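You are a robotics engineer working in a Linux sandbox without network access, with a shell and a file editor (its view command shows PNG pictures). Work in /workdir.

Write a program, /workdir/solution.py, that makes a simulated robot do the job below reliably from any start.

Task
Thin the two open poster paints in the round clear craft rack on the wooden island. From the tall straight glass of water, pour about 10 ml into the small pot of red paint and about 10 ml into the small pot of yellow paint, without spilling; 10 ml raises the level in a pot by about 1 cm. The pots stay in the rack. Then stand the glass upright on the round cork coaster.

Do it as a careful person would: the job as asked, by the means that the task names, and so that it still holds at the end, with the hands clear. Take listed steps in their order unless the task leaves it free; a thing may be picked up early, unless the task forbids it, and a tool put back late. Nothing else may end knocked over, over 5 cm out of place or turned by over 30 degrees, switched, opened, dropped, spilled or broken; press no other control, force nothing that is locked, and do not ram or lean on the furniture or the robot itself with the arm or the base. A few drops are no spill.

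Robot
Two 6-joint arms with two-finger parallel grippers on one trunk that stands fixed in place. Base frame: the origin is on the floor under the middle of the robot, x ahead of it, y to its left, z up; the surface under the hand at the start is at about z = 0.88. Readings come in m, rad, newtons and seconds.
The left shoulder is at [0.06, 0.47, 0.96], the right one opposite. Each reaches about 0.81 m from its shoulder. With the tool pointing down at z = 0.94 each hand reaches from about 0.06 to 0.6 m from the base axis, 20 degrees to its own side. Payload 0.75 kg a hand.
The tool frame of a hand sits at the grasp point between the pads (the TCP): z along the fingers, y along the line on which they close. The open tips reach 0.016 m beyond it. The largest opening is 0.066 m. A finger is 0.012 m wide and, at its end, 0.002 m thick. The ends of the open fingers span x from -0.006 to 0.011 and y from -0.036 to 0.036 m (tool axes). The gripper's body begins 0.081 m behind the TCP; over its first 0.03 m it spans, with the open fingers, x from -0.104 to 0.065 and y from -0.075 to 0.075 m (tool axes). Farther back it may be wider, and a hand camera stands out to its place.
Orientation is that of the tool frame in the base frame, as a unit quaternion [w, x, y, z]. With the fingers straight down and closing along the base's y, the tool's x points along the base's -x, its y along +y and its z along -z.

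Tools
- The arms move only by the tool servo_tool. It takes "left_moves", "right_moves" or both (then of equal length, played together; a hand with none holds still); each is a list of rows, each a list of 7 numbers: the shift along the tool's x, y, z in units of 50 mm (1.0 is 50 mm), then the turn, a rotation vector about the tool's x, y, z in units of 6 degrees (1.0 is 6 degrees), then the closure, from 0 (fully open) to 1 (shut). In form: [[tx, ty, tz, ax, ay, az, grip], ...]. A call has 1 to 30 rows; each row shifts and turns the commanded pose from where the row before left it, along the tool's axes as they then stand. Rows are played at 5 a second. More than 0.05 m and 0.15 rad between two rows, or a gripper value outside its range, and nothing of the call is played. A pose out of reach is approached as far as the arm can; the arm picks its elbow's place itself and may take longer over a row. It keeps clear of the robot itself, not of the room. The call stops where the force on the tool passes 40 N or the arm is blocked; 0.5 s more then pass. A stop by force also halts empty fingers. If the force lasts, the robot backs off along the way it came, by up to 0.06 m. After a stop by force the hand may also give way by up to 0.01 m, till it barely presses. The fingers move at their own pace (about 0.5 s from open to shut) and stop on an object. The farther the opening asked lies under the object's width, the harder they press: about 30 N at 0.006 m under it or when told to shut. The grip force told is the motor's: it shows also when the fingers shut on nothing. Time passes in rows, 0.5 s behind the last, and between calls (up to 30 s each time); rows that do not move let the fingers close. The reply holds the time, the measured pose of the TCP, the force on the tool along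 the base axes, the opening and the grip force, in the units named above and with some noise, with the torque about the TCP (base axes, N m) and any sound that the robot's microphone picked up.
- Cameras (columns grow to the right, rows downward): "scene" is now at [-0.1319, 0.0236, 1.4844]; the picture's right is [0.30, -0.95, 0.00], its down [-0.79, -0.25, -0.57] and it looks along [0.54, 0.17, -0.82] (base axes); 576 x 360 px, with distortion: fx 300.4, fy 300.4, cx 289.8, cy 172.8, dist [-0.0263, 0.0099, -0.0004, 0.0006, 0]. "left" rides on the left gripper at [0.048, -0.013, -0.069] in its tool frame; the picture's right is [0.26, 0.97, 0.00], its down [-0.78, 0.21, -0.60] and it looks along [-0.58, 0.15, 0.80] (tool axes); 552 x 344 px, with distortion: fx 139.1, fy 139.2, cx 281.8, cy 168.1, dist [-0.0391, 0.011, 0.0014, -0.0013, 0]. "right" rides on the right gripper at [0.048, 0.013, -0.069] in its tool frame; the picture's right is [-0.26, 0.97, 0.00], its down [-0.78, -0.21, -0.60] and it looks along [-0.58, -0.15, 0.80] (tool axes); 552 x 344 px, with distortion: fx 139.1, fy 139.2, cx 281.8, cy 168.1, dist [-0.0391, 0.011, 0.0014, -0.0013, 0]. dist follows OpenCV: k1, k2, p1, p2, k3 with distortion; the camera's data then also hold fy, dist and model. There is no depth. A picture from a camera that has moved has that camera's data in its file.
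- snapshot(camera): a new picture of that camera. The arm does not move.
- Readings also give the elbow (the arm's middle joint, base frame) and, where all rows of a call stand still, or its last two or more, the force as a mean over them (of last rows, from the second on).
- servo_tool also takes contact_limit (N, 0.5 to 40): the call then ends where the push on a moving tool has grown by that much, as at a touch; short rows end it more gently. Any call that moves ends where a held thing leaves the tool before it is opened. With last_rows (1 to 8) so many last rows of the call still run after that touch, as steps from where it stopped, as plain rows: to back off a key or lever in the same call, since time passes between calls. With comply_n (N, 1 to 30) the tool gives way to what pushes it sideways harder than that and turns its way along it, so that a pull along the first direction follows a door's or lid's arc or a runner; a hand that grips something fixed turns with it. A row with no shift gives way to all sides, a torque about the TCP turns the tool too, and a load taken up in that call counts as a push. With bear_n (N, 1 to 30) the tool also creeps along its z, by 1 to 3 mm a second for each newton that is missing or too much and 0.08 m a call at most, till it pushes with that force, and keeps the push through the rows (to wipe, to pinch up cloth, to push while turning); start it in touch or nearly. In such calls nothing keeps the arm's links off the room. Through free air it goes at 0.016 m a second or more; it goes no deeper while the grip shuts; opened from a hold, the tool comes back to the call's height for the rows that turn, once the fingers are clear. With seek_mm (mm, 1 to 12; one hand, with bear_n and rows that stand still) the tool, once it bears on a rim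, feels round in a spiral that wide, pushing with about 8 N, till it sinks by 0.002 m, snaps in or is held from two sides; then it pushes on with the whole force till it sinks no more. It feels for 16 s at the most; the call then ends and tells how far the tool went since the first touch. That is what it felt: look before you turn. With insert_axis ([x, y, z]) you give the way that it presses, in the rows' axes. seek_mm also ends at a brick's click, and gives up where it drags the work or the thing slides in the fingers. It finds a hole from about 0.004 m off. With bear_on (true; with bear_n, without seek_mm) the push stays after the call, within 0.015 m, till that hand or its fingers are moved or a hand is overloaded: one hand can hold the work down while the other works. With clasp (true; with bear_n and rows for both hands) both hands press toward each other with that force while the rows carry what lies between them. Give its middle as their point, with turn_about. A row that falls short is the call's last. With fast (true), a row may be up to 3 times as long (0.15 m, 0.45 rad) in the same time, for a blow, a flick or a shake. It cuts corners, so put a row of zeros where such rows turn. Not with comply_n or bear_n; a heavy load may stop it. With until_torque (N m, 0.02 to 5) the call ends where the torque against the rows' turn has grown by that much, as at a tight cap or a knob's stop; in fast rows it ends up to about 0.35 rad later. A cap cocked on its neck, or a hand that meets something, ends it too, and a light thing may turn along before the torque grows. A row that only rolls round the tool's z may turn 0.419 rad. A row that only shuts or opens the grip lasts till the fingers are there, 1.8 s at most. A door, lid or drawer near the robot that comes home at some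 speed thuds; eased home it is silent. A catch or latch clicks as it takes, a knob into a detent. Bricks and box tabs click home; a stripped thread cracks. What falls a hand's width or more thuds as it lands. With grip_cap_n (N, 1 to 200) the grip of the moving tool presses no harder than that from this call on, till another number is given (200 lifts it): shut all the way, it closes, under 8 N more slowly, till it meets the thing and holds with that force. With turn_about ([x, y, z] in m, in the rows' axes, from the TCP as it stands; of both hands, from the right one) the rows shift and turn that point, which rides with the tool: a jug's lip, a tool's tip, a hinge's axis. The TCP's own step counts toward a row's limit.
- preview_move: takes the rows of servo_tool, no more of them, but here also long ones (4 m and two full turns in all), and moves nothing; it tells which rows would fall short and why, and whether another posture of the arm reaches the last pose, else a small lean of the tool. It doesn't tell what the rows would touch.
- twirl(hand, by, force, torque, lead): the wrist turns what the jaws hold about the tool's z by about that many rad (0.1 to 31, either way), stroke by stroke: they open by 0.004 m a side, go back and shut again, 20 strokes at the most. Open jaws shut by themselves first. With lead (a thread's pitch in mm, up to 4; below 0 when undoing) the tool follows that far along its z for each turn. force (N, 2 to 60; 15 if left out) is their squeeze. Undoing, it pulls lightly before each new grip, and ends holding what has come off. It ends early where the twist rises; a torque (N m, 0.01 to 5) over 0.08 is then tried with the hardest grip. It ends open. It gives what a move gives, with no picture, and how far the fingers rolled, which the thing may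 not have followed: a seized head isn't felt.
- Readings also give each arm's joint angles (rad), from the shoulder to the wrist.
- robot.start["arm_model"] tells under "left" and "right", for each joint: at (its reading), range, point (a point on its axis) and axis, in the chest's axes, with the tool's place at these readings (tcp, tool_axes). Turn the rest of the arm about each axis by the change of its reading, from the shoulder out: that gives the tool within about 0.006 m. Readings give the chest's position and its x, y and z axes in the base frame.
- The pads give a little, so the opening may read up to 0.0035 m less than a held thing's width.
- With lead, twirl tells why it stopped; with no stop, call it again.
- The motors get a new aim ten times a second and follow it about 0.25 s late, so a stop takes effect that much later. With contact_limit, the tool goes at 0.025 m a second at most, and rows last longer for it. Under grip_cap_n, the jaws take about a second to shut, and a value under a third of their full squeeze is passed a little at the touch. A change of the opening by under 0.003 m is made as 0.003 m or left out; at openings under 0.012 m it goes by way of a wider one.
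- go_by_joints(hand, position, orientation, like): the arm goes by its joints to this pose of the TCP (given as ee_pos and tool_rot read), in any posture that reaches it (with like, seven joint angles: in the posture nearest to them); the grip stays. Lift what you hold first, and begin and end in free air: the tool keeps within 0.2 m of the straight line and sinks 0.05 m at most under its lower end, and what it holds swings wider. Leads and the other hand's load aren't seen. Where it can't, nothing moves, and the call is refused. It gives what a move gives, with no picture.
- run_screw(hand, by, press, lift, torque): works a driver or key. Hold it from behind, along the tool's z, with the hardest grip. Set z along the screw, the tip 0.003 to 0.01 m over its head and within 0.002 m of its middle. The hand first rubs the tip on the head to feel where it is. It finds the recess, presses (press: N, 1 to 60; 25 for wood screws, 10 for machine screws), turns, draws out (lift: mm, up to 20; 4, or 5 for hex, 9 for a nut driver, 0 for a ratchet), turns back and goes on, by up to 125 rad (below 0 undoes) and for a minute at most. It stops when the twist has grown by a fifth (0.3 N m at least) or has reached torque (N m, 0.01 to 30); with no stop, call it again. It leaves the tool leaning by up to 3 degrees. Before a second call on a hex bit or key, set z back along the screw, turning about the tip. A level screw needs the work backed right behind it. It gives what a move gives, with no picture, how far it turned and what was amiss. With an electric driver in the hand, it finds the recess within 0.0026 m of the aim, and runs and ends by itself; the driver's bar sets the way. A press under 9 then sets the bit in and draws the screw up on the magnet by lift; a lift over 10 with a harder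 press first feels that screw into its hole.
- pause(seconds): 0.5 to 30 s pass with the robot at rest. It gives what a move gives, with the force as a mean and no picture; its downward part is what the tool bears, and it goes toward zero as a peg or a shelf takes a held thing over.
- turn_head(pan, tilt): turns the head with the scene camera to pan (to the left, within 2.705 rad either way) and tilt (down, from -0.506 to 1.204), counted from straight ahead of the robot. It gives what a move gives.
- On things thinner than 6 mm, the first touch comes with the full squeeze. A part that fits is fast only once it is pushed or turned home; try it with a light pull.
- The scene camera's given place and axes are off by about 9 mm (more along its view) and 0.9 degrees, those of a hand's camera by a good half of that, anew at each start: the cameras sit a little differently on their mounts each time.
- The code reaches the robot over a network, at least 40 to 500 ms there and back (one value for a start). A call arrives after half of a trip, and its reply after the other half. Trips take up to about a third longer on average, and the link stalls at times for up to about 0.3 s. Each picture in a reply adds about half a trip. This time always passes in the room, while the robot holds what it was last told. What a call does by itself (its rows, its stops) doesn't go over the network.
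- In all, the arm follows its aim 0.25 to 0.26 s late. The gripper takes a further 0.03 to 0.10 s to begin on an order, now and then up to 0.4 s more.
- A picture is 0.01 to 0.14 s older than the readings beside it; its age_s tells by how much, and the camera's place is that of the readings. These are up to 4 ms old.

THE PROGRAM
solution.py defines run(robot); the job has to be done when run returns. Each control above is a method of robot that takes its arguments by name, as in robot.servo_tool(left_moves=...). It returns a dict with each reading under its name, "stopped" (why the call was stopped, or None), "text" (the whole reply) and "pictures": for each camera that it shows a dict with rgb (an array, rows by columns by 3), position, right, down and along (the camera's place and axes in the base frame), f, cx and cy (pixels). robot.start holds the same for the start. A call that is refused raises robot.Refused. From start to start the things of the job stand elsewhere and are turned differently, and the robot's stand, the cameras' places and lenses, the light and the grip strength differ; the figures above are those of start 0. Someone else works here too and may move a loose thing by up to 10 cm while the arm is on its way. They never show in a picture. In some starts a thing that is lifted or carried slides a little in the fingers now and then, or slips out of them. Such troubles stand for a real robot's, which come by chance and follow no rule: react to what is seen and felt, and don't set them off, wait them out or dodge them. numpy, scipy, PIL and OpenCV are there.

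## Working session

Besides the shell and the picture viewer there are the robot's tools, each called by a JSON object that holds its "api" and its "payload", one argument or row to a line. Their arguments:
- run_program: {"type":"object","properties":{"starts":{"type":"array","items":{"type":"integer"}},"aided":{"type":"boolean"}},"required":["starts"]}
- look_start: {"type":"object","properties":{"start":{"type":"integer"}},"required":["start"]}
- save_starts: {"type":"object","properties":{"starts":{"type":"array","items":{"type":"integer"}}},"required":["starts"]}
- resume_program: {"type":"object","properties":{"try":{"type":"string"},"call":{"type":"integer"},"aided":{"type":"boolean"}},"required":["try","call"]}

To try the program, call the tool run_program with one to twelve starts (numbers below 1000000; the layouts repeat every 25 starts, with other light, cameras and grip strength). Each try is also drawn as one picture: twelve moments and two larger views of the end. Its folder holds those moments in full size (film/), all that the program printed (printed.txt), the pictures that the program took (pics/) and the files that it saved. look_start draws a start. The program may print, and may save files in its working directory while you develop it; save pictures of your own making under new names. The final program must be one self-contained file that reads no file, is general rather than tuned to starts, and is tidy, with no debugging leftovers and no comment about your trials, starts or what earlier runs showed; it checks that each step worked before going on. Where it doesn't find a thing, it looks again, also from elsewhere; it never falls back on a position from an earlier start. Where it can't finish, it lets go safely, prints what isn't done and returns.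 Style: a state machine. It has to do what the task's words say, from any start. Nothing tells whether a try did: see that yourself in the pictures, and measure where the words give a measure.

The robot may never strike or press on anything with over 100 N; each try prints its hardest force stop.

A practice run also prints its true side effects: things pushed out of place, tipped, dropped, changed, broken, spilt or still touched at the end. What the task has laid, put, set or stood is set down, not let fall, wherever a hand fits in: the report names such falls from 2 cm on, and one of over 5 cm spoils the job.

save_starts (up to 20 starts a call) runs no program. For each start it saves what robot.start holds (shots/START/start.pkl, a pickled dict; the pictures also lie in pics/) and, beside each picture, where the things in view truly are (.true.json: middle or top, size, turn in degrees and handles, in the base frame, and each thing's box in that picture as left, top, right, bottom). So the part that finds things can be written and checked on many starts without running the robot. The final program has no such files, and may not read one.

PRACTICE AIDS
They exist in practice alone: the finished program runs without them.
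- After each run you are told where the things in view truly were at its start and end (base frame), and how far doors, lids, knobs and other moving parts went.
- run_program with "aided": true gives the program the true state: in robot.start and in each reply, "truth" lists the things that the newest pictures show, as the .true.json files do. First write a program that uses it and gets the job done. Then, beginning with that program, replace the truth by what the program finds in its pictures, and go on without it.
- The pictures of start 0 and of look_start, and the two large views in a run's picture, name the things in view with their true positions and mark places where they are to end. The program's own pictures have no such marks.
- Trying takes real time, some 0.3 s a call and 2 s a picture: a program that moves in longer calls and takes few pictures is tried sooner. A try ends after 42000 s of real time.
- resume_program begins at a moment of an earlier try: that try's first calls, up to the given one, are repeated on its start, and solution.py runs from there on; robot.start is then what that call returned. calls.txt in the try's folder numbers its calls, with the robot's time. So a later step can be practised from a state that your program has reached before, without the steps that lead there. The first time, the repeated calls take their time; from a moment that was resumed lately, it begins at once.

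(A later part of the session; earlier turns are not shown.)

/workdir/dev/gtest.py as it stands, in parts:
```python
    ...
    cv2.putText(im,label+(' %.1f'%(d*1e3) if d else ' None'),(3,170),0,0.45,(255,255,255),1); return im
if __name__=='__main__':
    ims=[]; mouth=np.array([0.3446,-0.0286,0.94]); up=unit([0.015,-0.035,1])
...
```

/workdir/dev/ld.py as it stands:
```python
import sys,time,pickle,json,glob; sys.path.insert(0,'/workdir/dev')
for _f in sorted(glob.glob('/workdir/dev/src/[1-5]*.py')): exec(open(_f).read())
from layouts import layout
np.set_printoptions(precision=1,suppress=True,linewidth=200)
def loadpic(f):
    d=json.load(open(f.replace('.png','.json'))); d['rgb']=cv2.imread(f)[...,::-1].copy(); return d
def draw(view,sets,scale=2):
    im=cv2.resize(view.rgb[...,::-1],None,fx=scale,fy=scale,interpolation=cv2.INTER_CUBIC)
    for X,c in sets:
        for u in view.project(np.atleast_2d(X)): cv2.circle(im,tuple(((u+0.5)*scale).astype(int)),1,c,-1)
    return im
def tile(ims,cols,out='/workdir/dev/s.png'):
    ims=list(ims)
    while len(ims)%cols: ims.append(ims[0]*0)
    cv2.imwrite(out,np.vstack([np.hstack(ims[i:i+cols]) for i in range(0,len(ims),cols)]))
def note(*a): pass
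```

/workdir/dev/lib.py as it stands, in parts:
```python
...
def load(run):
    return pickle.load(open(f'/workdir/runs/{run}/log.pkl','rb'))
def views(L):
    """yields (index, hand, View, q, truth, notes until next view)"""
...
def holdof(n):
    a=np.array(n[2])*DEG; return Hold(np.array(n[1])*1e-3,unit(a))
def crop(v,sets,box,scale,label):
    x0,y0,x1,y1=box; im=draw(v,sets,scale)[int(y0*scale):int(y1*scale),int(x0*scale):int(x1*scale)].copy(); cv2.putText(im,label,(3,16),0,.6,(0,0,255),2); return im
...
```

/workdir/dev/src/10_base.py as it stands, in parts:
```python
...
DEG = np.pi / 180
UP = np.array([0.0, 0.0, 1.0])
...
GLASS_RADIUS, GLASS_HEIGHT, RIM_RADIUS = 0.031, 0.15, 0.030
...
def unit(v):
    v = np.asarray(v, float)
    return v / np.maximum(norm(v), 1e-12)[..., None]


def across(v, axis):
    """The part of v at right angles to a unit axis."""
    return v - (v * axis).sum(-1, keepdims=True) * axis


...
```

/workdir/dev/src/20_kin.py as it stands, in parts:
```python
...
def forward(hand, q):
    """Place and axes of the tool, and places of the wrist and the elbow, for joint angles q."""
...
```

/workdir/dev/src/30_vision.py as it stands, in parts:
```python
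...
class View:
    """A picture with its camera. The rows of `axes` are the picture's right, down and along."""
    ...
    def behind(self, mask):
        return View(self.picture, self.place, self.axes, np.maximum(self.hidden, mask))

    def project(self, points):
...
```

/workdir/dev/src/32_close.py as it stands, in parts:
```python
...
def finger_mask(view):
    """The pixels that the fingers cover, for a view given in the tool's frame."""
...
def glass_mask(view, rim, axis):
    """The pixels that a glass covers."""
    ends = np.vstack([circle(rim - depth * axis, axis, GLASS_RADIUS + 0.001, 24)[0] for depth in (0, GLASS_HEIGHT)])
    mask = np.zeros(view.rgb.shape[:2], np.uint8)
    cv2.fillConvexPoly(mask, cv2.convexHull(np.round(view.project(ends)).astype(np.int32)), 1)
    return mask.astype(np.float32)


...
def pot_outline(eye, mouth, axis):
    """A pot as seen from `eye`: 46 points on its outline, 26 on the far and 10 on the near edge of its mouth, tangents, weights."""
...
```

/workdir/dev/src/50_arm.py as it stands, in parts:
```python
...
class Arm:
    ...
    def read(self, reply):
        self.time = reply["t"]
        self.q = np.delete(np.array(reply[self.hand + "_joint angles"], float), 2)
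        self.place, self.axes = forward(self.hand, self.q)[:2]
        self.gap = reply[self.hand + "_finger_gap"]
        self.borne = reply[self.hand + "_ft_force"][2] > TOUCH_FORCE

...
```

```bash
cd /workdir; for s in 1 2 7 24; do echo == $s; grep -E " (cycle|break|stopped|level|way|TROUBLE) " runs/019_start$s/say.txt | cut -c1-150 | head -42; done
```

```text
== 1
 131.6  172 #189 way -8.0 -70.0 0.025 -1.0 3.348
 148.7  202 #203 way -8.0 -70.0 0.025 -1.0 3.345
 159.8  234 #245 level red [9.548 9.784 9.446] 0.0
 162.8  249 #252 cycle 162.942 64.995 9.675 -0.077 -0.077 4.0 0.5 0.597 [ 1.57  -2.108  0.621]
 164.0  283 #258 cycle 164.135 69.026 9.661 -0.1 -0.1 3.131 0.5 0.579 [ 1.482 -3.292  0.2  ]
 165.2  315 #264 cycle 165.333 71.78 9.765 -0.162 -0.154 0.426 0.5 0.561 [ 1.755 -3.058  0.291]
 166.4  351 #270 cycle 166.548 72.078 9.643 -0.111 -0.098 0.526 0.5 0.544 [ 1.779 -2.813  0.428]
 167.6  395 #276 cycle 167.731 72.524 9.475 0.025 0.049 0.388 0.5 0.557 [ 2.196 -2.908  0.133]
 168.8  454 #282 cycle 168.952 72.987 8.17 1.296 1.653 0.128 0.5 0.529 [ 2.16  -2.296  1.016]
 169.9  508 #288 cycle 170.051 72.992 8.021 1.516 1.664 0.38 0.5 0.542 [ 2.337 -2.828  0.879]
 171.1  562 #294 cycle 171.253 72.958 7.463 2.071 2.227 0.517 0.5 0.533 [ 2.533 -3.103  0.783]
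 172.4  622 #300 cycle 172.545 73.091 7.302 2.3 2.43 0.467 0.5 0.537 [ 3.138 -1.937  1.018]
 173.7  686 #306 cycle 173.872 73.253 6.229 3.544 3.986 0.198 0.6 0.515 [ 3.629 -1.615  2.099]
 174.8  744 #312 cycle 174.991 73.322 5.574 4.469 5.043 0.081 0.6 0.509 [ 3.549 -1.305  2.335]
 176.1  803 #318 cycle 176.276 73.379 5.663 4.323 4.643 0.157 0.6 0.505 [ 3.483 -1.29   2.219]
 177.2  860 #324 cycle 177.321 73.492 5.553 4.165 4.298 0.225 0.4 0.499 [ 3.591 -1.465  2.185]
 178.4  916 #330 cycle 178.562 73.856 6.13 3.711 3.742 0.12 0.5 0.526 [ 2.81  -1.749  0.661]
 179.6  979 #336 cycle 179.75 74.059 5.769 3.798 3.814 0.281 0.5 0.527 [ 3.145 -2.04   0.704]
 180.9 1041 #342 cycle 181.052 74.417 5.141 4.293 4.369 0.009 0.5 0.564 [ 3.588 -1.913  1.197]
 182.0 1102 #348 cycle 182.134 74.304 4.404 5.052 5.179 0.132 0.5 0.544 [ 3.988 -1.851  1.613]
 183.2 1160 #354 cycle 183.36 74.304 4.392 5.209 5.281 0.228 0.5 0.559 [ 4.324 -1.077  2.568]
 184.4 1212 #360 cycle 184.552 74.356 4.227 5.371 5.424 0.242 0.5 0.565 [ 4.354 -1.272  2.442]
 185.6 1261 #366 cycle 185.747 74.356 4.303 5.353 5.375 0.304 0.5 0.549 [ 4.414 -1.251  2.49 ]
 186.8 1294 #372 cycle 186.949 74.994 4.466 5.271 5.309 -0.159 0.5 0.564 [ 4.746 -1.651  1.793]
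 188.0 1300 #378 cycle 188.144 74.994 4.719 5.051 5.057 0.306 0.5 0.56 [ 4.962 -1.238  2.056]
 189.2 1325 #384 cycle 189.337 75.334 4.692 4.995 5.006 0.153 0.5 0.564 [ 4.76  -1.362  1.794]
 190.4 1376 #390 cycle 190.532 75.357 4.498 5.09 5.098 0.253 0.5 0.554 [ 4.875 -1.901  1.579]
 191.6 1424 #396 cycle 191.757 75.296 4.161 5.335 5.343 0.353 0.5 0.564 [ 4.154 -1.863  1.47 ]
 192.7 1478 #402 cycle 192.859 75.601 4.066 5.507 5.53 0.124 0.5 0.551 [ 3.421 -2.206  0.458]
 194.1 1527 #408 break None 0.561 [ 37.903   0.004 -12.396] [ 55.876   0.032 -12.677]
 195.6 1576 #411 stopped 0.0 5.537
 195.6 1617 #425 level red [9.636 9.703 9.454] 5.537
 197.7 1654 #432 cycle 197.853 64.245 9.457 0.02 0.02 4.0 0.5 0.568 [ 3.138 -3.175 -0.526]
 199.0 1689 #438 cycle 199.162 67.701 9.222 0.207 0.207 4.0 0.55 0.545 [ 3.316 -3.363 -0.848]
 200.2 1721 #444 cycle 200.344 71.311 8.81 0.535 0.535 0.855 0.5 0.56 [ 3.347 -3.521 -0.747]
 201.3 1753 #450 cycle 201.446 72.3 8.527 0.91 0.97 0.094 0.5 0.554 [ 3.294 -3.108 -0.292]
 202.5 1786 #456 cycle 202.641 72.352 6.939 2.496 2.883 0.137 0.5 0.536 [ 3.23  -3.117 -0.599]
 203.7 1826 #462 cycle 203.834 72.352 8.503 1.369 1.383 0.49 0.5 0.528 [ 3.174 -3.185 -0.662]
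 204.8 1869 #468 cycle 204.936 73.07 9.298 0.707 0.723 0.482 0.5 0.512 [ 3.057 -2.769 -0.771]
 206.0 1912 #474 break None 0.532 [ 37.871   0.235 -12.394] [ 55.773   0.35  -13.117]
 207.5 1959 #477 stopped 0.0 0.81
 207.5 2005 #491 level red [8.781 8.787 8.753] 0.81
== 2
  60.3   74 #82 way 8.0 -70.0 0.025 -1.0 3.31
  71.0   91 #94 way 4.0 -70.0 0.025 -1.0 3.305
  81.7  114 #136 level red [10.797 10.818 10.781] 0.0
  84.0  116 #143 cycle 84.15 65.384 11.26 -0.283 -0.283 4.0 0.5 0.63 [-1.933  0.721 -2.06 ]
  85.0  123 #149 cycle 85.11 68.858 10.966 -0.216 -0.216 3.299 0.4 0.636 [-1.554  0.674 -2.23 ]
  86.0  137 #155 cycle 86.069 71.891 11.314 -0.392 -0.382 0.454 0.3 0.639 [-1.391  0.221 -2.732]
  87.1  150 #161 cycle 87.183 71.96 10.758 -0.117 -0.103 0.548 0.3 0.638 [-0.698  0.719 -1.462]
  88.1  165 #167 cycle 88.187 72.744 11.028 -0.166 -0.142 0.275 0.3 0.632 [-1.232  0.467 -2.634]
  89.1  183 #173 cycle 89.167 72.76 11.189 -0.309 -0.302 0.744 0.3 0.63 [-0.965  0.562 -2.383]
  90.1  201 #179 cycle 90.181 73.665 11.412 -0.478 -0.458 0.314 0.3 0.6 [-1.058  1.014 -2.499]
  91.2  226 #185 cycle 91.265 74.128 10.842 -0.168 -0.123 0.281 0.3 0.603 [-0.769  1.14  -2.143]
  92.2  252 #191 cycle 92.289 74.271 11.192 -0.315 -0.303 0.586 0.3 0.612 [-1.073  0.783 -2.394]
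  93.4  286 #197 cycle 93.505 74.554 10.905 -0.175 -0.155 0.516 0.4 0.592 [-0.717  1.076 -2.515]
  94.5  311 #203 cycle 94.609 74.65 11.051 -0.221 -0.211 0.667 0.4 0.569 [-0.973  0.713 -2.709]
  95.5  338 #209 cycle 95.623 75.59 11.018 -0.186 -0.147 0.241 0.4 0.574 [-1.118  0.83  -2.689]
  96.5  381 #215 cycle 96.562 75.686 11.198 -0.322 -0.311 0.65 0.3 0.588 [-1.793  0.724 -3.211]
  97.6  427 #221 cycle 97.666 75.967 8.479 0.945 1.104 0.134 0.3 0.587 [-1.122  1.028 -3.012]
  98.6  473 #227 cycle 98.66 76.159 8.555 2.513 3.008 0.248 0.3 0.58 [-1.569  1.227 -3.017]
  99.6  517 #233 cycle 99.661 76.272 6.262 5.248 6.168 -0.378 0.3 0.575 [-0.918  1.419 -1.571]
 100.7  566 #239 cycle 100.779 76.272 9.122 2.198 2.251 0.387 0.3 0.563 [-1.465  0.846 -3.407]
 101.7  612 #245 cycle 101.779 76.86 7.037 3.599 3.965 -0.059 0.3 0.572 [ 0.19   2.341 -0.787]
 102.7  658 #251 cycle 102.777 76.816 6.403 4.922 5.461 -0.069 0.3 0.581 [-0.265  1.501 -1.258]
 103.8  698 #257 cycle 103.861 76.816 6.622 4.402 4.566 0.191 0.3 0.57 [ 0.032  2.383 -0.926]
 104.8  719 #263 cycle 104.868 77.078 6.575 4.332 4.416 0.136 0.3 0.56 [-0.547  1.509 -0.827]
 105.9  766 #269 cycle 106.01 77.114 6.847 4.12 4.138 0.321 0.4 0.553 [-1.658 -0.832 -3.819]
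 106.9  813 #275 cycle 106.959 77.377 7.75 3.515 3.527 0.462 0.3 0.546 [-0.897  1.433 -2.815]
 108.0  865 #281 cycle 108.122 77.701 6.633 4.029 4.098 0.086 0.4 0.528 [-1.631  0.47  -4.323]
 109.0  914 #287 cycle 109.091 77.745 5.601 5.155 5.395 -0.045 0.3 0.542 [-1.374  1.04  -3.806]
 110.0  956 #293 cycle 110.072 77.745 5.824 5.089 5.175 0.095 0.3 0.544 [-1.586  0.655 -4.193]
 111.1  961 #299 cycle 111.166 77.745 5.814 5.072 5.1 0.228 0.3 0.549 [-1.529  0.745 -4.154]
 112.1  965 #305 cycle 112.17 77.858 5.752 5.124 5.146 0.208 0.3 0.541 [-1.65   0.088 -4.566]
 113.1  969 #311 cycle 113.184 77.858 5.74 5.146 5.158 0.295 0.3 0.537 [-1.487  0.515 -4.211]
 114.2  973 #317 cycle 114.288 77.858 5.918 5.041 5.047 0.397 0.3 0.544 [-1.658  0.072 -4.767]
 115.2  995 #323 cycle 115.258 78.392 5.73 5.148 5.18 -0.053 0.3 0.55 [-1.004  1.419 -3.9  ]
 116.2 1051 #329 cycle 116.276 78.444 3.928 6.376 6.554 -0.084 0.3 0.546 [-1.314  0.766 -4.608]
 117.2 1102 #335 cycle 117.29 78.444 14.473 5.419 5.505 0.024 0.3 0.539 [-0.77   2.07  -3.609]
 119.6 1207 #343 stopped 0.0 5.56
 119.6 1207 #344 TROUBLE the red pot was lost from sight
 123.6 1333 #355 way 4.0 -70.0 0.025 -1.0 3.295
 126.0 1350 #363 way 4.0 -70.0 0.025 -1.0 3.303
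 136.0 1515 #405 level red [] 5.56
 225.8 1722 #526 way 8.0 75.0 0.021 1.0 -2.652
== 7
  63.9   76 #86 way -68.0 75.0 0.025 1.0 1.827
  81.5  103 #100 way -68.0 70.0 0.025 1.0 0.502
  97.3  136 #144 level red [10.897 10.813 10.845] 0.0
 102.0  139 #151 cycle 102.128 64.552 10.689 0.096 0.096 4.0 0.5 0.63 [-0.484 -1.506 -0.393]
 103.7  152 #157 cycle 103.944 68.677 10.749 0.097 0.097 3.475 0.75 0.603 [-0.014 -1.5    0.306]
 105.4  181 #163 cycle 105.725 71.991 10.087 0.559 0.61 0.144 1.0 0.618 [ 0.323 -1.523  0.236]
 107.1  195 #169 cycle 107.42 72.151 10.331 0.533 0.548 0.496 1.0 0.623 [ 0.426 -1.52   0.251]
 108.8  212 #175 cycle 109.111 73.007 10.524 0.428 0.45 0.331 1.0 0.601 [ 0.313 -1.486  0.18 ]
 110.5  269 #181 cycle 110.825 73.341 9.978 0.737 0.775 0.35 1.0 0.582 [-0.276 -1.494 -1.252]
 112.1  308 #187 cycle 112.413 73.415 9.733 1.0 1.031 0.464 1.0 0.579 [-0.166 -1.399 -1.182]
 113.8  331 #193 cycle 114.131 74.068 9.424 1.354 1.44 0.103 1.0 0.565 [ 0.486 -1.212 -0.287]
 115.5  384 #199 cycle 115.829 74.03 8.709 1.987 2.099 0.363 1.0 0.575 [ 0.459 -1.932 -0.151]
 117.2  442 #205 cycle 117.51 74.653 8.424 2.48 2.693 -0.041 1.0 0.568 [-0.199 -1.846  0.439]
 118.9  495 #211 cycle 119.204 74.584 8.517 2.335 2.354 0.413 1.0 0.562 [-0.305 -1.995  0.482]
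 120.6  526 #217 cycle 120.909 75.032 8.342 2.49 2.524 0.218 1.0 0.564 [-0.076 -1.782 -0.44 ]
 122.3  581 #223 cycle 122.616 75.138 7.415 3.263 3.389 0.171 1.0 0.594 [ 0.452 -1.654 -0.9  ]
 124.0  635 #229 cycle 124.321 75.138 5.789 4.949 5.356 0.168 1.0 0.583 [ 0.152 -2.845  0.099]
 125.8  691 #235 cycle 126.128 75.051 7.149 3.901 3.919 0.347 1.0 0.571 [-0.006 -3.02   0.019]
 127.5  747 #241 cycle 127.822 75.583 4.454 6.107 6.718 -0.099 1.0 0.566 [ 0.897 -2.838  2.517]
 129.3  805 #247 cycle 129.665 75.657 2.998 8.811 9.745 0.02 1.1 0.564 [ 1.318 -1.995  2.512]
 131.2  861 #250 stopped 0.0 8.811
 131.2  910 #258 TROUBLE the red pot was lost from sight
 137.4  993 #269 way -64.0 70.0 0.025 1.0 0.49
 140.3 1038 #277 way -64.0 70.0 0.025 1.0 0.622
 151.1 1185 #298 TROUBLE the red pot was lost from sight
 156.7 1256 #309 way -64.0 70.0 0.025 1.0 0.595
 159.7 1297 #317 way -64.0 70.0 0.025 1.0 0.546
 171.3 1378 #338 TROUBLE the red pot was lost from sight
 177.2 1400 #349 way -60.0 70.0 0.025 1.0 0.357
 180.1 1409 #357 way -60.0 70.0 0.025 1.0 0.42
 190.9 1440 #378 TROUBLE the red pot was lost from sight
 196.6 1459 #389 way -60.0 70.0 0.025 1.0 0.431
 199.7 1468 #397 way -60.0 70.0 0.025 1.0 0.44
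 217.5 1539 #433 TROUBLE the glass slid in the fingers
 223.4 1563 #444 way -72.0 70.0 0.025 1.0 -1.254
 226.3 1571 #452 way -72.0 70.0 0.025 1.0 -1.248
 243.3 1643 #503 TROUBLE the red pot was lost from sight
 251.7 1659 #514 way -72.0 70.0 0.025 1.0 -1.316
 254.2 1666 #522 way -72.0 70.0 0.025 1.0 -1.193
 264.4 1696 #543 TROUBLE the red pot was lost from sight
 270.1 1714 #554 way -72.0 70.0 0.025 1.0 -1.195
 272.8 1720 #562 way -72.0 70.0 0.025 1.0 -1.236
== 24
  57.4   74 #90 way 12.0 -70.0 0.033 -1.0 1.346
  68.1   91 #100 way 16.0 -70.0 0.029 -1.0 -2.202
  79.8  116 #142 level red [10.382 10.39  10.376] 0.0
  82.6  118 #149 cycle 82.681 64.851 10.493 -0.068 -0.068 4.0 0.5 0.684 [-0.132  1.408 -2.119]
  83.8  127 #155 cycle 83.898 68.297 10.706 -0.225 -0.225 3.86 0.5 0.669 [-0.176  1.516 -1.791]
  84.9  143 #161 cycle 84.987 71.935 10.838 -0.354 -0.342 0.433 0.5 0.633 [-0.271  1.427 -2.104]
  86.1  159 #167 cycle 86.204 72.507 10.786 -0.37 -0.35 0.407 0.5 0.626 [-0.124  1.296 -2.162]
  87.2  179 #173 cycle 87.262 73.077 11.05 -0.544 -0.525 0.424 0.4 0.63 [-0.021  1.275 -2.144]
  88.4  202 #179 cycle 88.49 73.491 10.751 -0.42 -0.396 0.411 0.5 0.602 [ 0.059  1.18  -1.989]
  89.7  234 #185 cycle 89.793 73.956 10.75 -0.374 -0.346 0.398 0.5 0.565 [ 0.07   1.117 -2.021]
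  90.8  281 #191 cycle 90.896 74.525 10.241 0.031 0.123 0.195 0.5 0.569 [ 0.123  1.198 -2.004]
  92.0  336 #197 cycle 92.092 74.525 8.84 1.564 2.001 0.347 0.5 0.593 [ 0.083  0.969 -1.955]
  93.3  400 #203 cycle 93.378 74.993 8.418 2.753 3.59 -0.026 0.5 0.576 [ 0.193  0.635 -2.527]
  94.5  458 #209 cycle 94.607 75.044 7.046 4.273 5.253 -0.093 0.5 0.579 [ 0.284  0.614 -2.312]
  95.7  511 #215 cycle 95.807 75.04 6.568 4.691 5.434 -0.001 0.5 0.585 [-0.685  0.567 -2.34 ]
  96.8  561 #221 cycle 96.9 75.04 6.721 4.355 4.808 0.195 0.5 0.585 [-0.481  0.136 -2.877]
  98.0  599 #227 cycle 98.077 75.093 7.203 3.512 3.601 0.352 0.5 0.59 [-0.295  0.472 -3.154]
  99.2  620 #233 cycle 99.293 75.093 6.486 3.878 3.97 0.374 0.5 0.588 [-0.637  0.243 -2.657]
 100.3  626 #239 cycle 100.4 75.093 7.489 3.289 3.309 0.512 0.5 0.591 [-0.337  0.55  -3.399]
 101.5  641 #245 cycle 101.606 75.764 6.675 3.718 3.848 -0.056 0.5 0.594 [-0.518  0.239 -2.988]
 102.7  683 #251 cycle 102.779 75.764 6.444 3.916 3.974 0.195 0.5 0.578 [ 0.312  0.535 -3.193]
 103.9  725 #257 cycle 104.008 75.764 5.765 4.53 4.641 0.204 0.5 0.605 [ 0.268  0.481 -3.6  ]
 105.1  763 #263 cycle 105.182 75.87 5.071 5.435 5.731 0.109 0.5 0.569 [ 0.621  1.233 -2.908]
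 106.3  801 #269 cycle 106.401 75.87 4.77 5.869 6.145 0.199 0.5 0.582 [ 0.76   1.6   -2.382]
 107.5  840 #275 cycle 107.584 75.87 3.966 6.658 6.999 0.246 0.5 0.589 [ 0.951  1.889 -2.493]
 108.7  881 #281 break None 0.555 [ 33.337  -0.47  -18.849] [ 54.656   0.536 -17.182]
 110.1  921 #284 stopped 0.0 6.954
 110.1  967 #298 level red [8.57  8.141] 6.954
 112.2 1003 #305 cycle 112.296 64.507 8.237 2.135 2.135 4.0 0.5 0.561 [ 0.964  1.274 -4.796]
 113.4 1044 #311 cycle 113.502 67.681 7.743 2.466 2.466 4.0 0.5 0.594 [ 0.798  1.057 -4.502]
 114.6 1082 #317 cycle 114.695 71.19 7.846 2.535 2.536 0.832 0.5 0.587 [ 0.077  1.894 -2.619]
 115.8 1117 #323 cycle 115.878 71.912 7.381 2.875 2.901 0.132 0.5 0.584 [ 0.243  2.067 -2.138]
 116.9 1148 #329 cycle 116.982 71.912 7.344 3.016 3.03 0.344 0.5 0.585 [ 0.156  1.664 -2.727]
 118.1 1177 #335 cycle 118.185 72.276 7.731 2.832 2.844 0.353 0.5 0.584 [-0.333  1.273 -3.866]
 119.3 1194 #341 cycle 119.401 72.571 8.008 2.588 2.597 0.485 0.5 0.589 [ 0.056  1.599 -3.53 ]
 120.4 1221 #347 cycle 120.504 73.346 7.562 2.81 2.856 0.007 0.5 0.592 [-0.346  2.039 -3.226]
 121.6 1252 #353 cycle 121.697 73.346 5.915 4.276 4.582 -0.057 0.5 0.59 [-0.449  2.048 -3.54 ]
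 122.8 1283 #359 cycle 122.89 73.346 7.387 3.322 3.334 0.317 0.5 0.585 [ 0.001  2.037 -3.304]
 124.0 1312 #365 cycle 124.106 73.67 7.709 2.958 2.966 0.521 0.5 0.595 [ 0.045  2.01  -3.073]
 125.1 1337 #371 cycle 125.186 74.443 7.34 3.083 3.126 -0.0 0.5 0.588 [ 0.235  1.89  -2.871]
 126.3 1363 #377 cycle 126.389 74.443 3.847 4.645 4.908 -0.302 0.5 0.584 [-0.132  1.966 -3.709]
 127.4 1393 #383 cycle 127.457 74.443 3.614 7.496 8.223 -0.09 0.4 0.572 [ 0.203  1.955 -3.549]
```

```bash
cd /workdir; cat > dev/wshow.py <<'E'
# wshow RUN from to cols scale half [step]: crops round the pot for the wet frames
exec(open('/workdir/dev/lib.py').read())
run,a,b,cols,scale,half=sys.argv[1],int(sys.argv[2]),int(sys.argv[3]),int(sys.argv[4]),float(sys.argv[5]),int(sys.argv[6]); st=int(sys.argv[7]) if len(sys.argv)>7 else 1
ims=[]; u=None
for i,h,v,q,T,N in views(load(run)):
    G=[n for n in N if n[0] in('gauge','pot')]; Cy=[n for n in N if n[0]=='cycle']
    if G and (u is None or i<a): u=v.project(np.array(G[0][1 if G[0][0]=='gauge' else 2])*1e-3)
    if a<=i<=b:
        x,y=np.clip(u,half,[552-half,344-half]).astype(int)
        ims.append(crop(v,[],(x-half,y-half,x+half,y+half),scale,'%d'%i+(' %.1f %.1f'%(Cy[0][2],Cy[0][3]) if Cy else '')))
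n=int(2*half*scale); tile([cv2.resize(m,(n,n)) for m in ims[::st]],cols)
E
python dev/wshow.py 019_start2 195 350 6 1.7 78
```

```text
(no output)
```

View /workdir/dev/s.png

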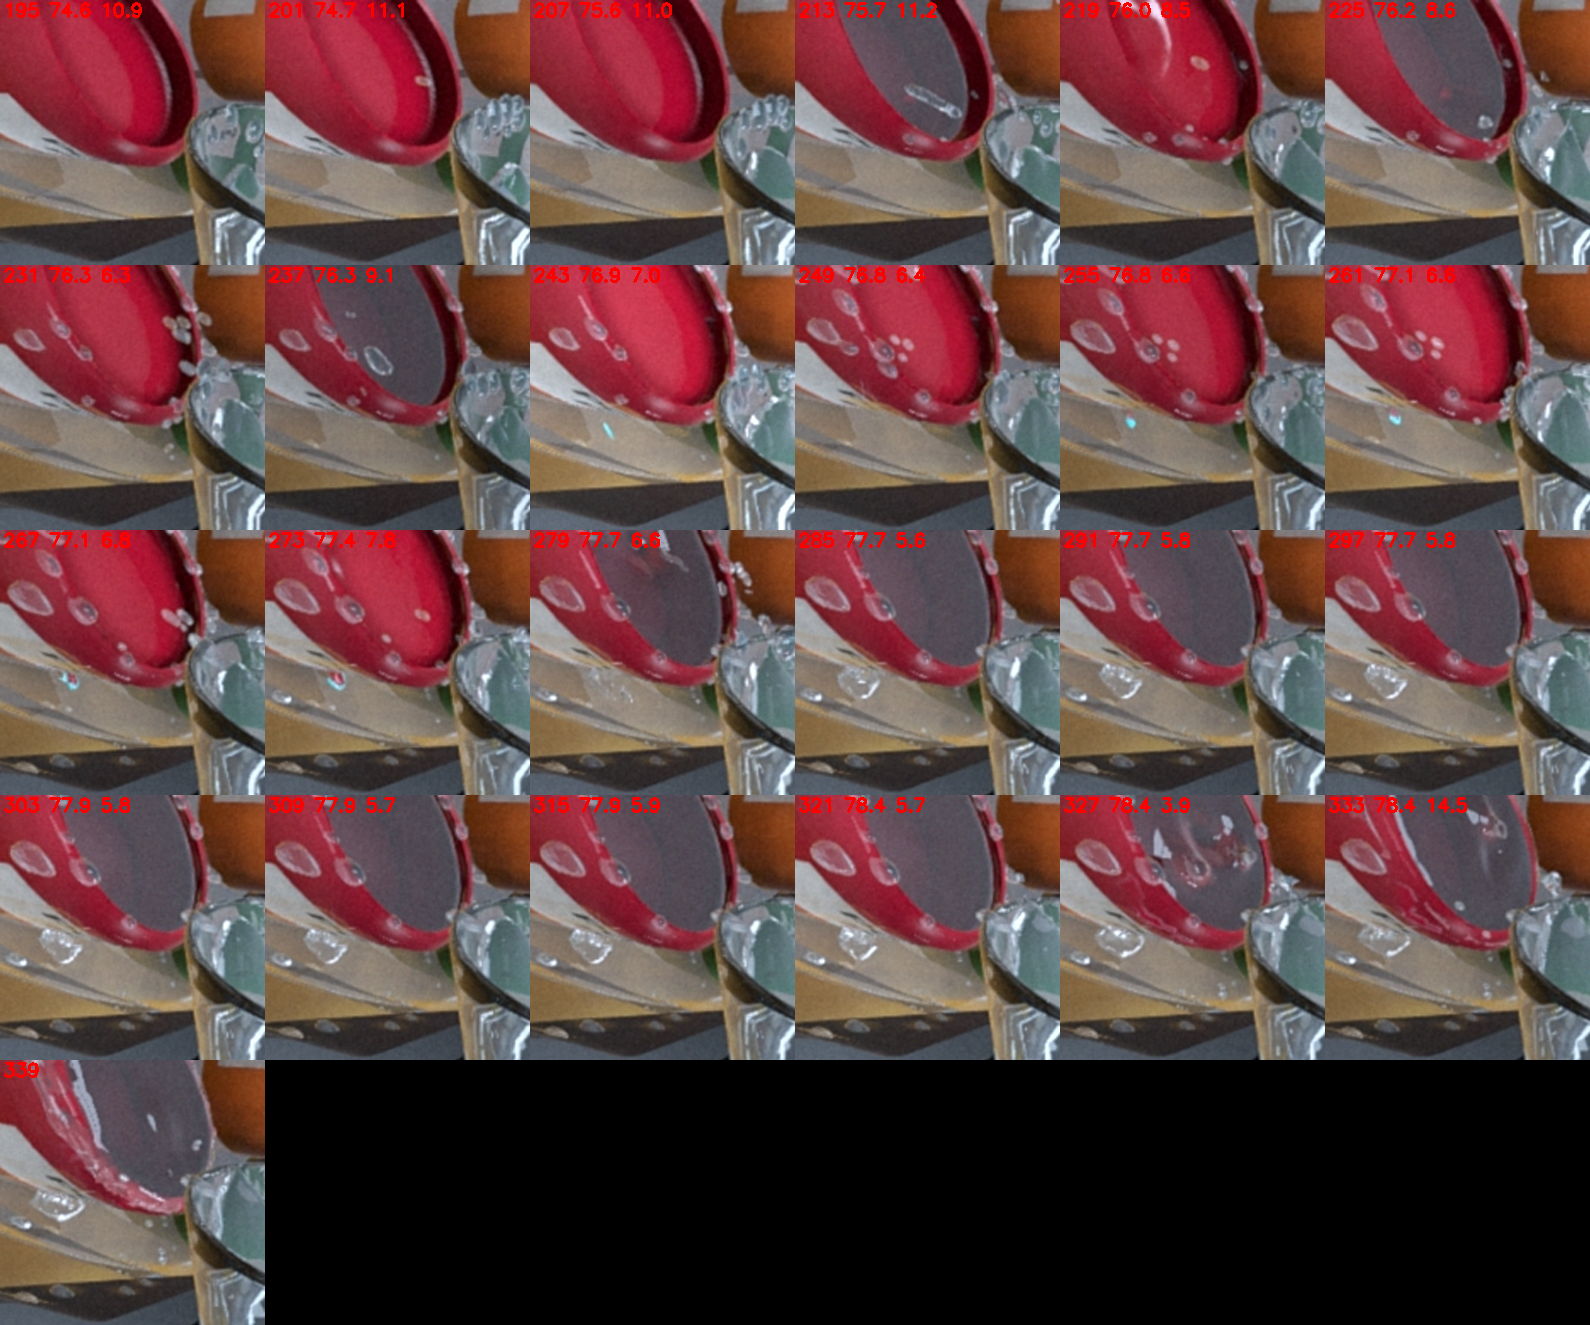

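```bash
cd /workdir; cat > dev/wshow.py <<'E'
# wshow RUN from to cols scale half [step]: crops round the pot for the wet frames
exec(open('/workdir/dev/lib.py').read())
run,a,b,cols,scale,half=sys.argv[1],int(sys.argv[2]),int(sys.argv[3]),int(sys.argv[4]),float(sys.argv[5]),int(sys.argv[6]); st=int(sys.argv[7]) if len(sys.argv)>7 else 1
ims=[]; u=None
for i,h,v,q,T,N in views(load(run)):
    G=[n for n in N if n[0] in('gauge','pot')]; Cy=[n for n in N if n[0]=='cycle']; S=[]
    if G:
        g=G[0][1:] if G[0][0]=='gauge' else G[0][2:]; m=np.array(g[0])*1e-3; ax=unit(np.r_[np.array(g[1])*DEG,1]); u=v.project(m+0.008*UP)
        S=[(pot_outline(v.place,m,ax)[0][::2],(0,255,0))]
    if a<=i<=b and u is not None:
        x,y=np.clip(u,half,[552-half,344-half]).astype(int)
        ims.append(crop(v,S,(x-half,y-half,x+half,y+half),scale,'%d'%i+(' %.1f %.1f'%(Cy[0][2],Cy[0][3]) if Cy else '')+(' s%.2f'%g[2] if G else '')))
n=int(2*half*scale); tile([cv2.resize(m,(n,n)) for m in ims[::st]],cols)
E
python dev/wshow.py 019_start2 207 339 4 2.2 90 2
```

```text
(no output)
```

View /workdir/dev/s.png

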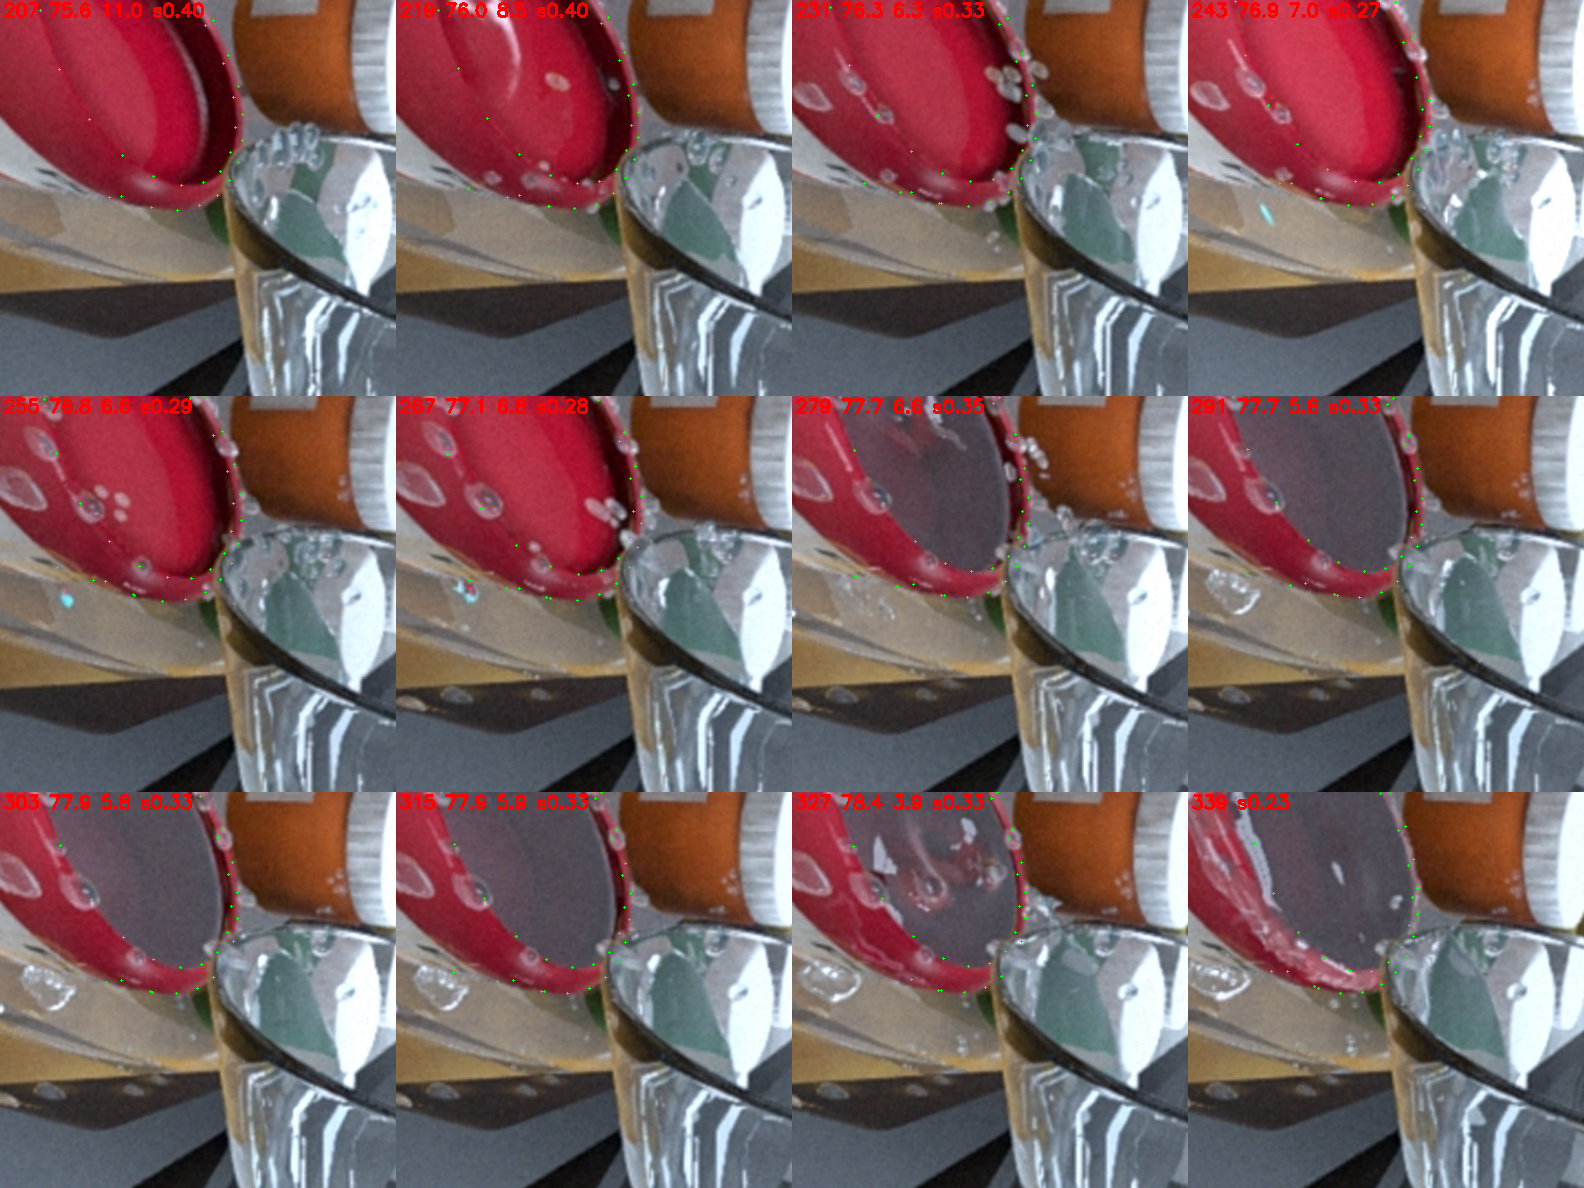

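```bash
cd /workdir; sed -i 's/u=v.project(m+0.008\*UP)/u=v.project(m+0.002*UP)/' dev/wshow.py; python dev/wshow.py 019_start1 268 500 6 1.55 85 2
```

```text
(no output)
```

View /workdir/dev/s.png

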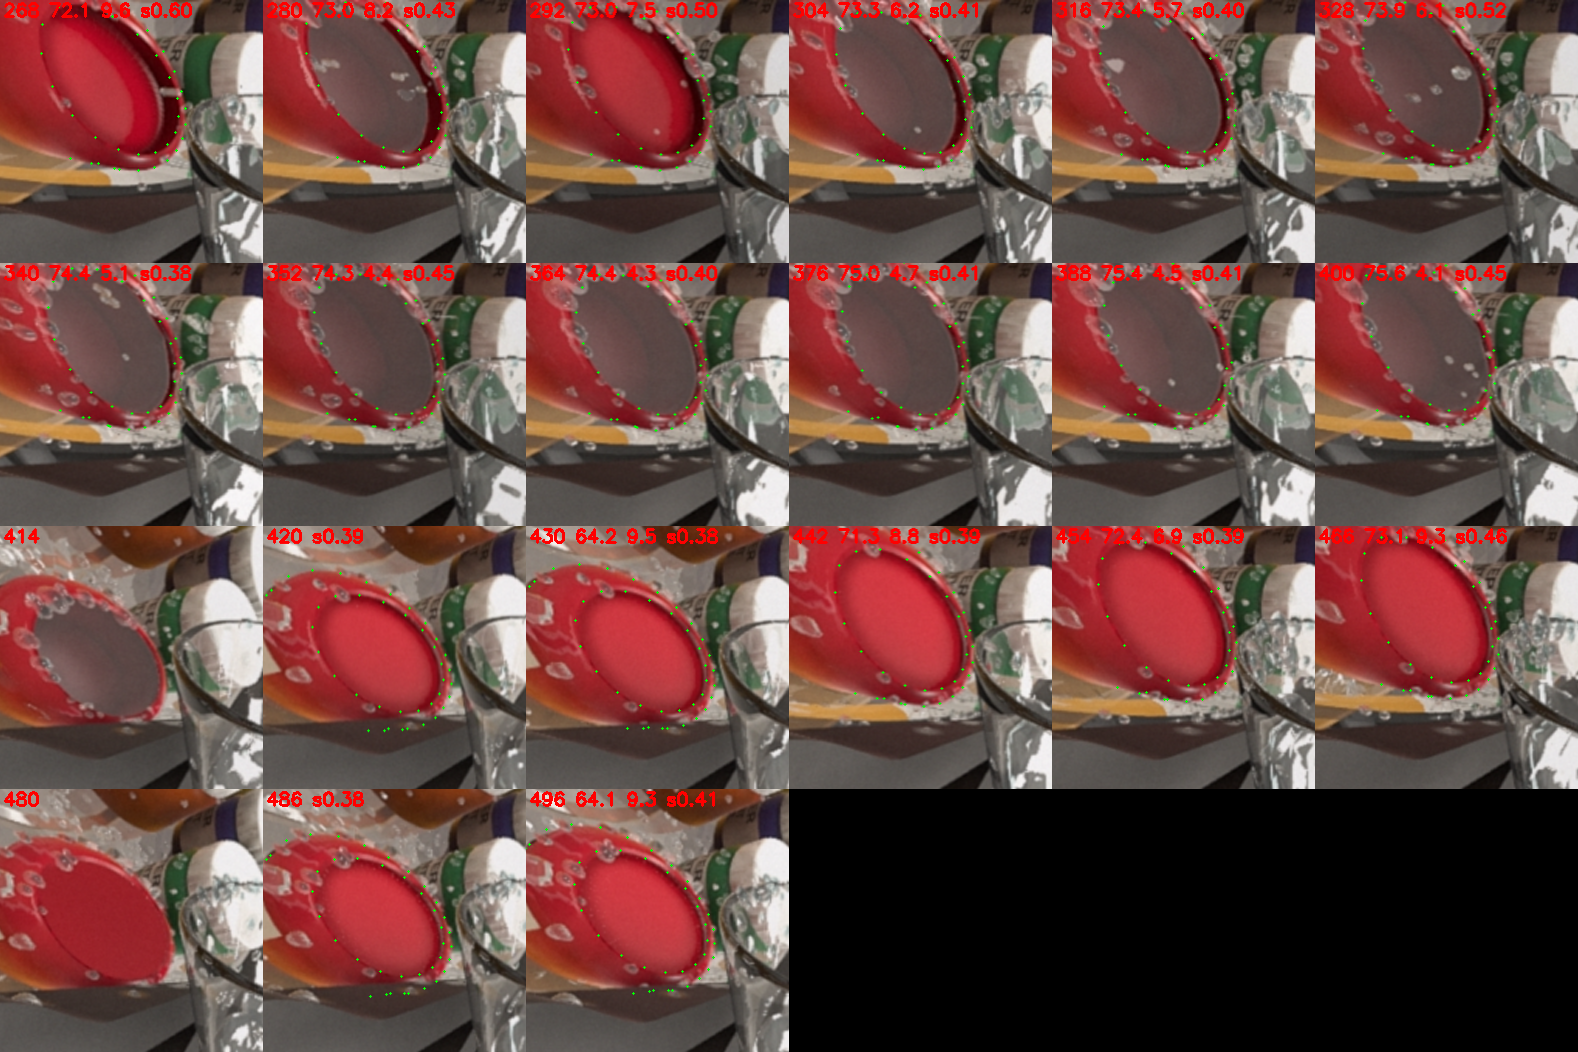

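```bash
cd /workdir; cat > dev/wframes.py <<'E'
exec(open('/workdir/dev/lib.py').read())
def wet(run):
    """frames with a gauge or pot note: (index, view with masks, colour, mouth, axis, cycle note, rim, glass axis)"""
    out=[]; colour='red'; hd=None; fm={}
    for i,h,v,q,T,N in views(load(run)):
        for n in N:
            if n[0]=='hold' and n[3]>0.4: hd=holdof(n)
        G=[n for n in N if n[0] in('gauge','pot')]; Cy=[n for n in N if n[0]=='cycle']
        if not G: continue
        if G[0][0]=='pot': colour=G[0][1]
        g=G[0][1:] if G[0][0]=='gauge' else G[0][2:]; m=np.array(g[0])*1e-3; ax=unit(np.r_[np.array(g[1])*DEG,1])
        p,R=forward(h,q)[:2]
        if h not in fm: fm[h]=finger_mask(View(v.picture,(v.place-p)@R,v.axes@R))
        v.hidden=fm[h]; rim,ga=p+R@hd.rim,R@hd.axis
        out.append(dict(i=i,v=v.behind(glass_mask(v,rim,ga)),colour=colour,m=m,ax=ax,cy=Cy[0] if Cy else None,rim=rim,ga=ga,kind=G[0][0],seen=g[2]))
    return out
def topview(v,m,ax,n=200,half=0.024):
    """the picture as it falls on the plane of the mouth, far side up"""
    ahead=unit(across(m-v.place,ax)); s=np.linspace(-half,half,n)
    X=m-s[:,None,None]*ahead-s[None,:,None]*np.cross(ax,ahead); uv=v.project(X).astype(np.float32)
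    return cv2.remap(v.rgb,uv[...,0],uv[...,1],cv2.INTER_CUBIC)[...,::-1].copy(), ahead
if __name__=='__main__':
    run,a,b,cols,n=sys.argv[1],*map(int,sys.argv[2:6]); ims=[]
    for f in wet(run):
        if a<=f['i']<=b:
            im,ahead=topview(f['v'],f['m'],f['ax'],n)
            lip=f['rim']-GLASS_RADIUS*unit(across(f['ax'],f['ga']))-f['m']; P=lambda d:(int(n/2-d@np.cross(f['ax'],ahead)/0.048*n),int(n/2-d@ahead/0.048*n))
            cv2.arrowedLine(im,P(lip),P(lip+0.005*f['ga']),(0,255,0),1)
            c=f['cy']; cv2.putText(im,'%d'%f['i']+(' %.1f %.1f'%(c[2],c[3]) if c else ''),(3,14),0,.5,(255,255,255),1); ims.append(im)
    tile(ims,cols)
E
python dev/wframes.py 019_start2 207 339 6 265
```

```text
(no output)
```

View /workdir/dev/s.png

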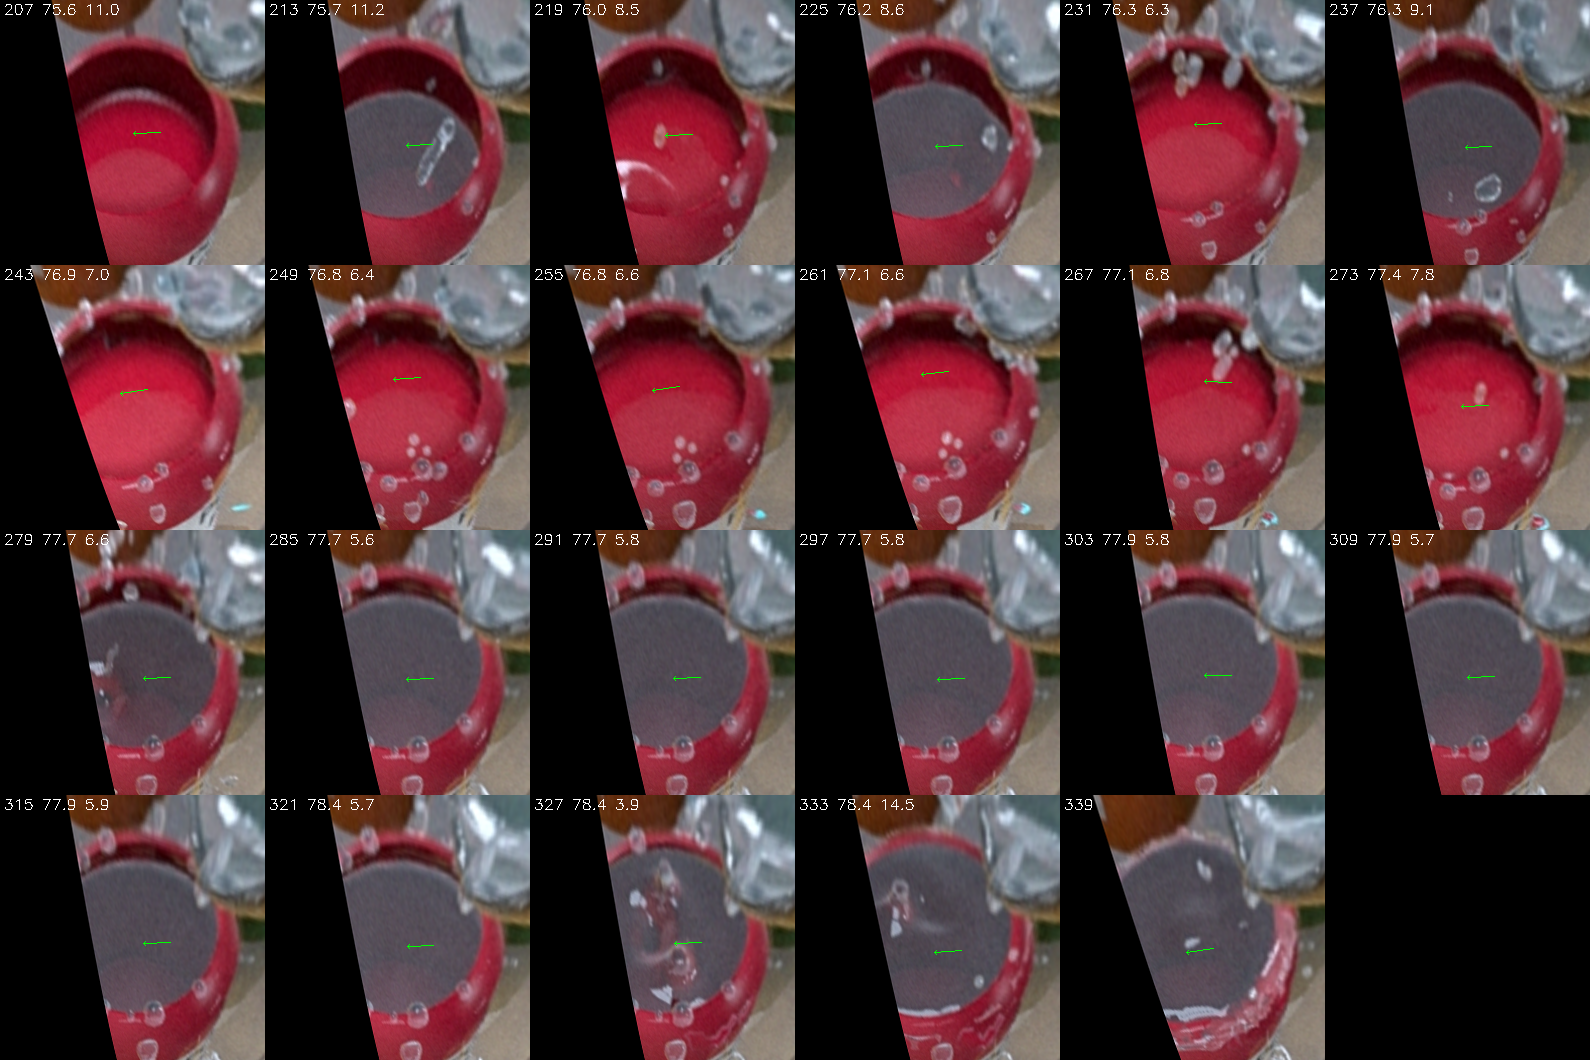

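```bash
cd /workdir; python dev/wframes.py 019_start7 160 300 7 225; cp dev/s.png dev/m0.png; python dev/wframes.py 019_start24 185 305 7 225; python - <<'E'
import cv2,numpy as np
a,b=cv2.imread('/workdir/dev/m0.png'),cv2.imread('/workdir/dev/s.png'); cv2.imwrite('/workdir/dev/s.png',np.vstack([a,b])); print(a.shape,b.shape)
E
```

```text
(675, 1575, 3) (675, 1575, 3)
```

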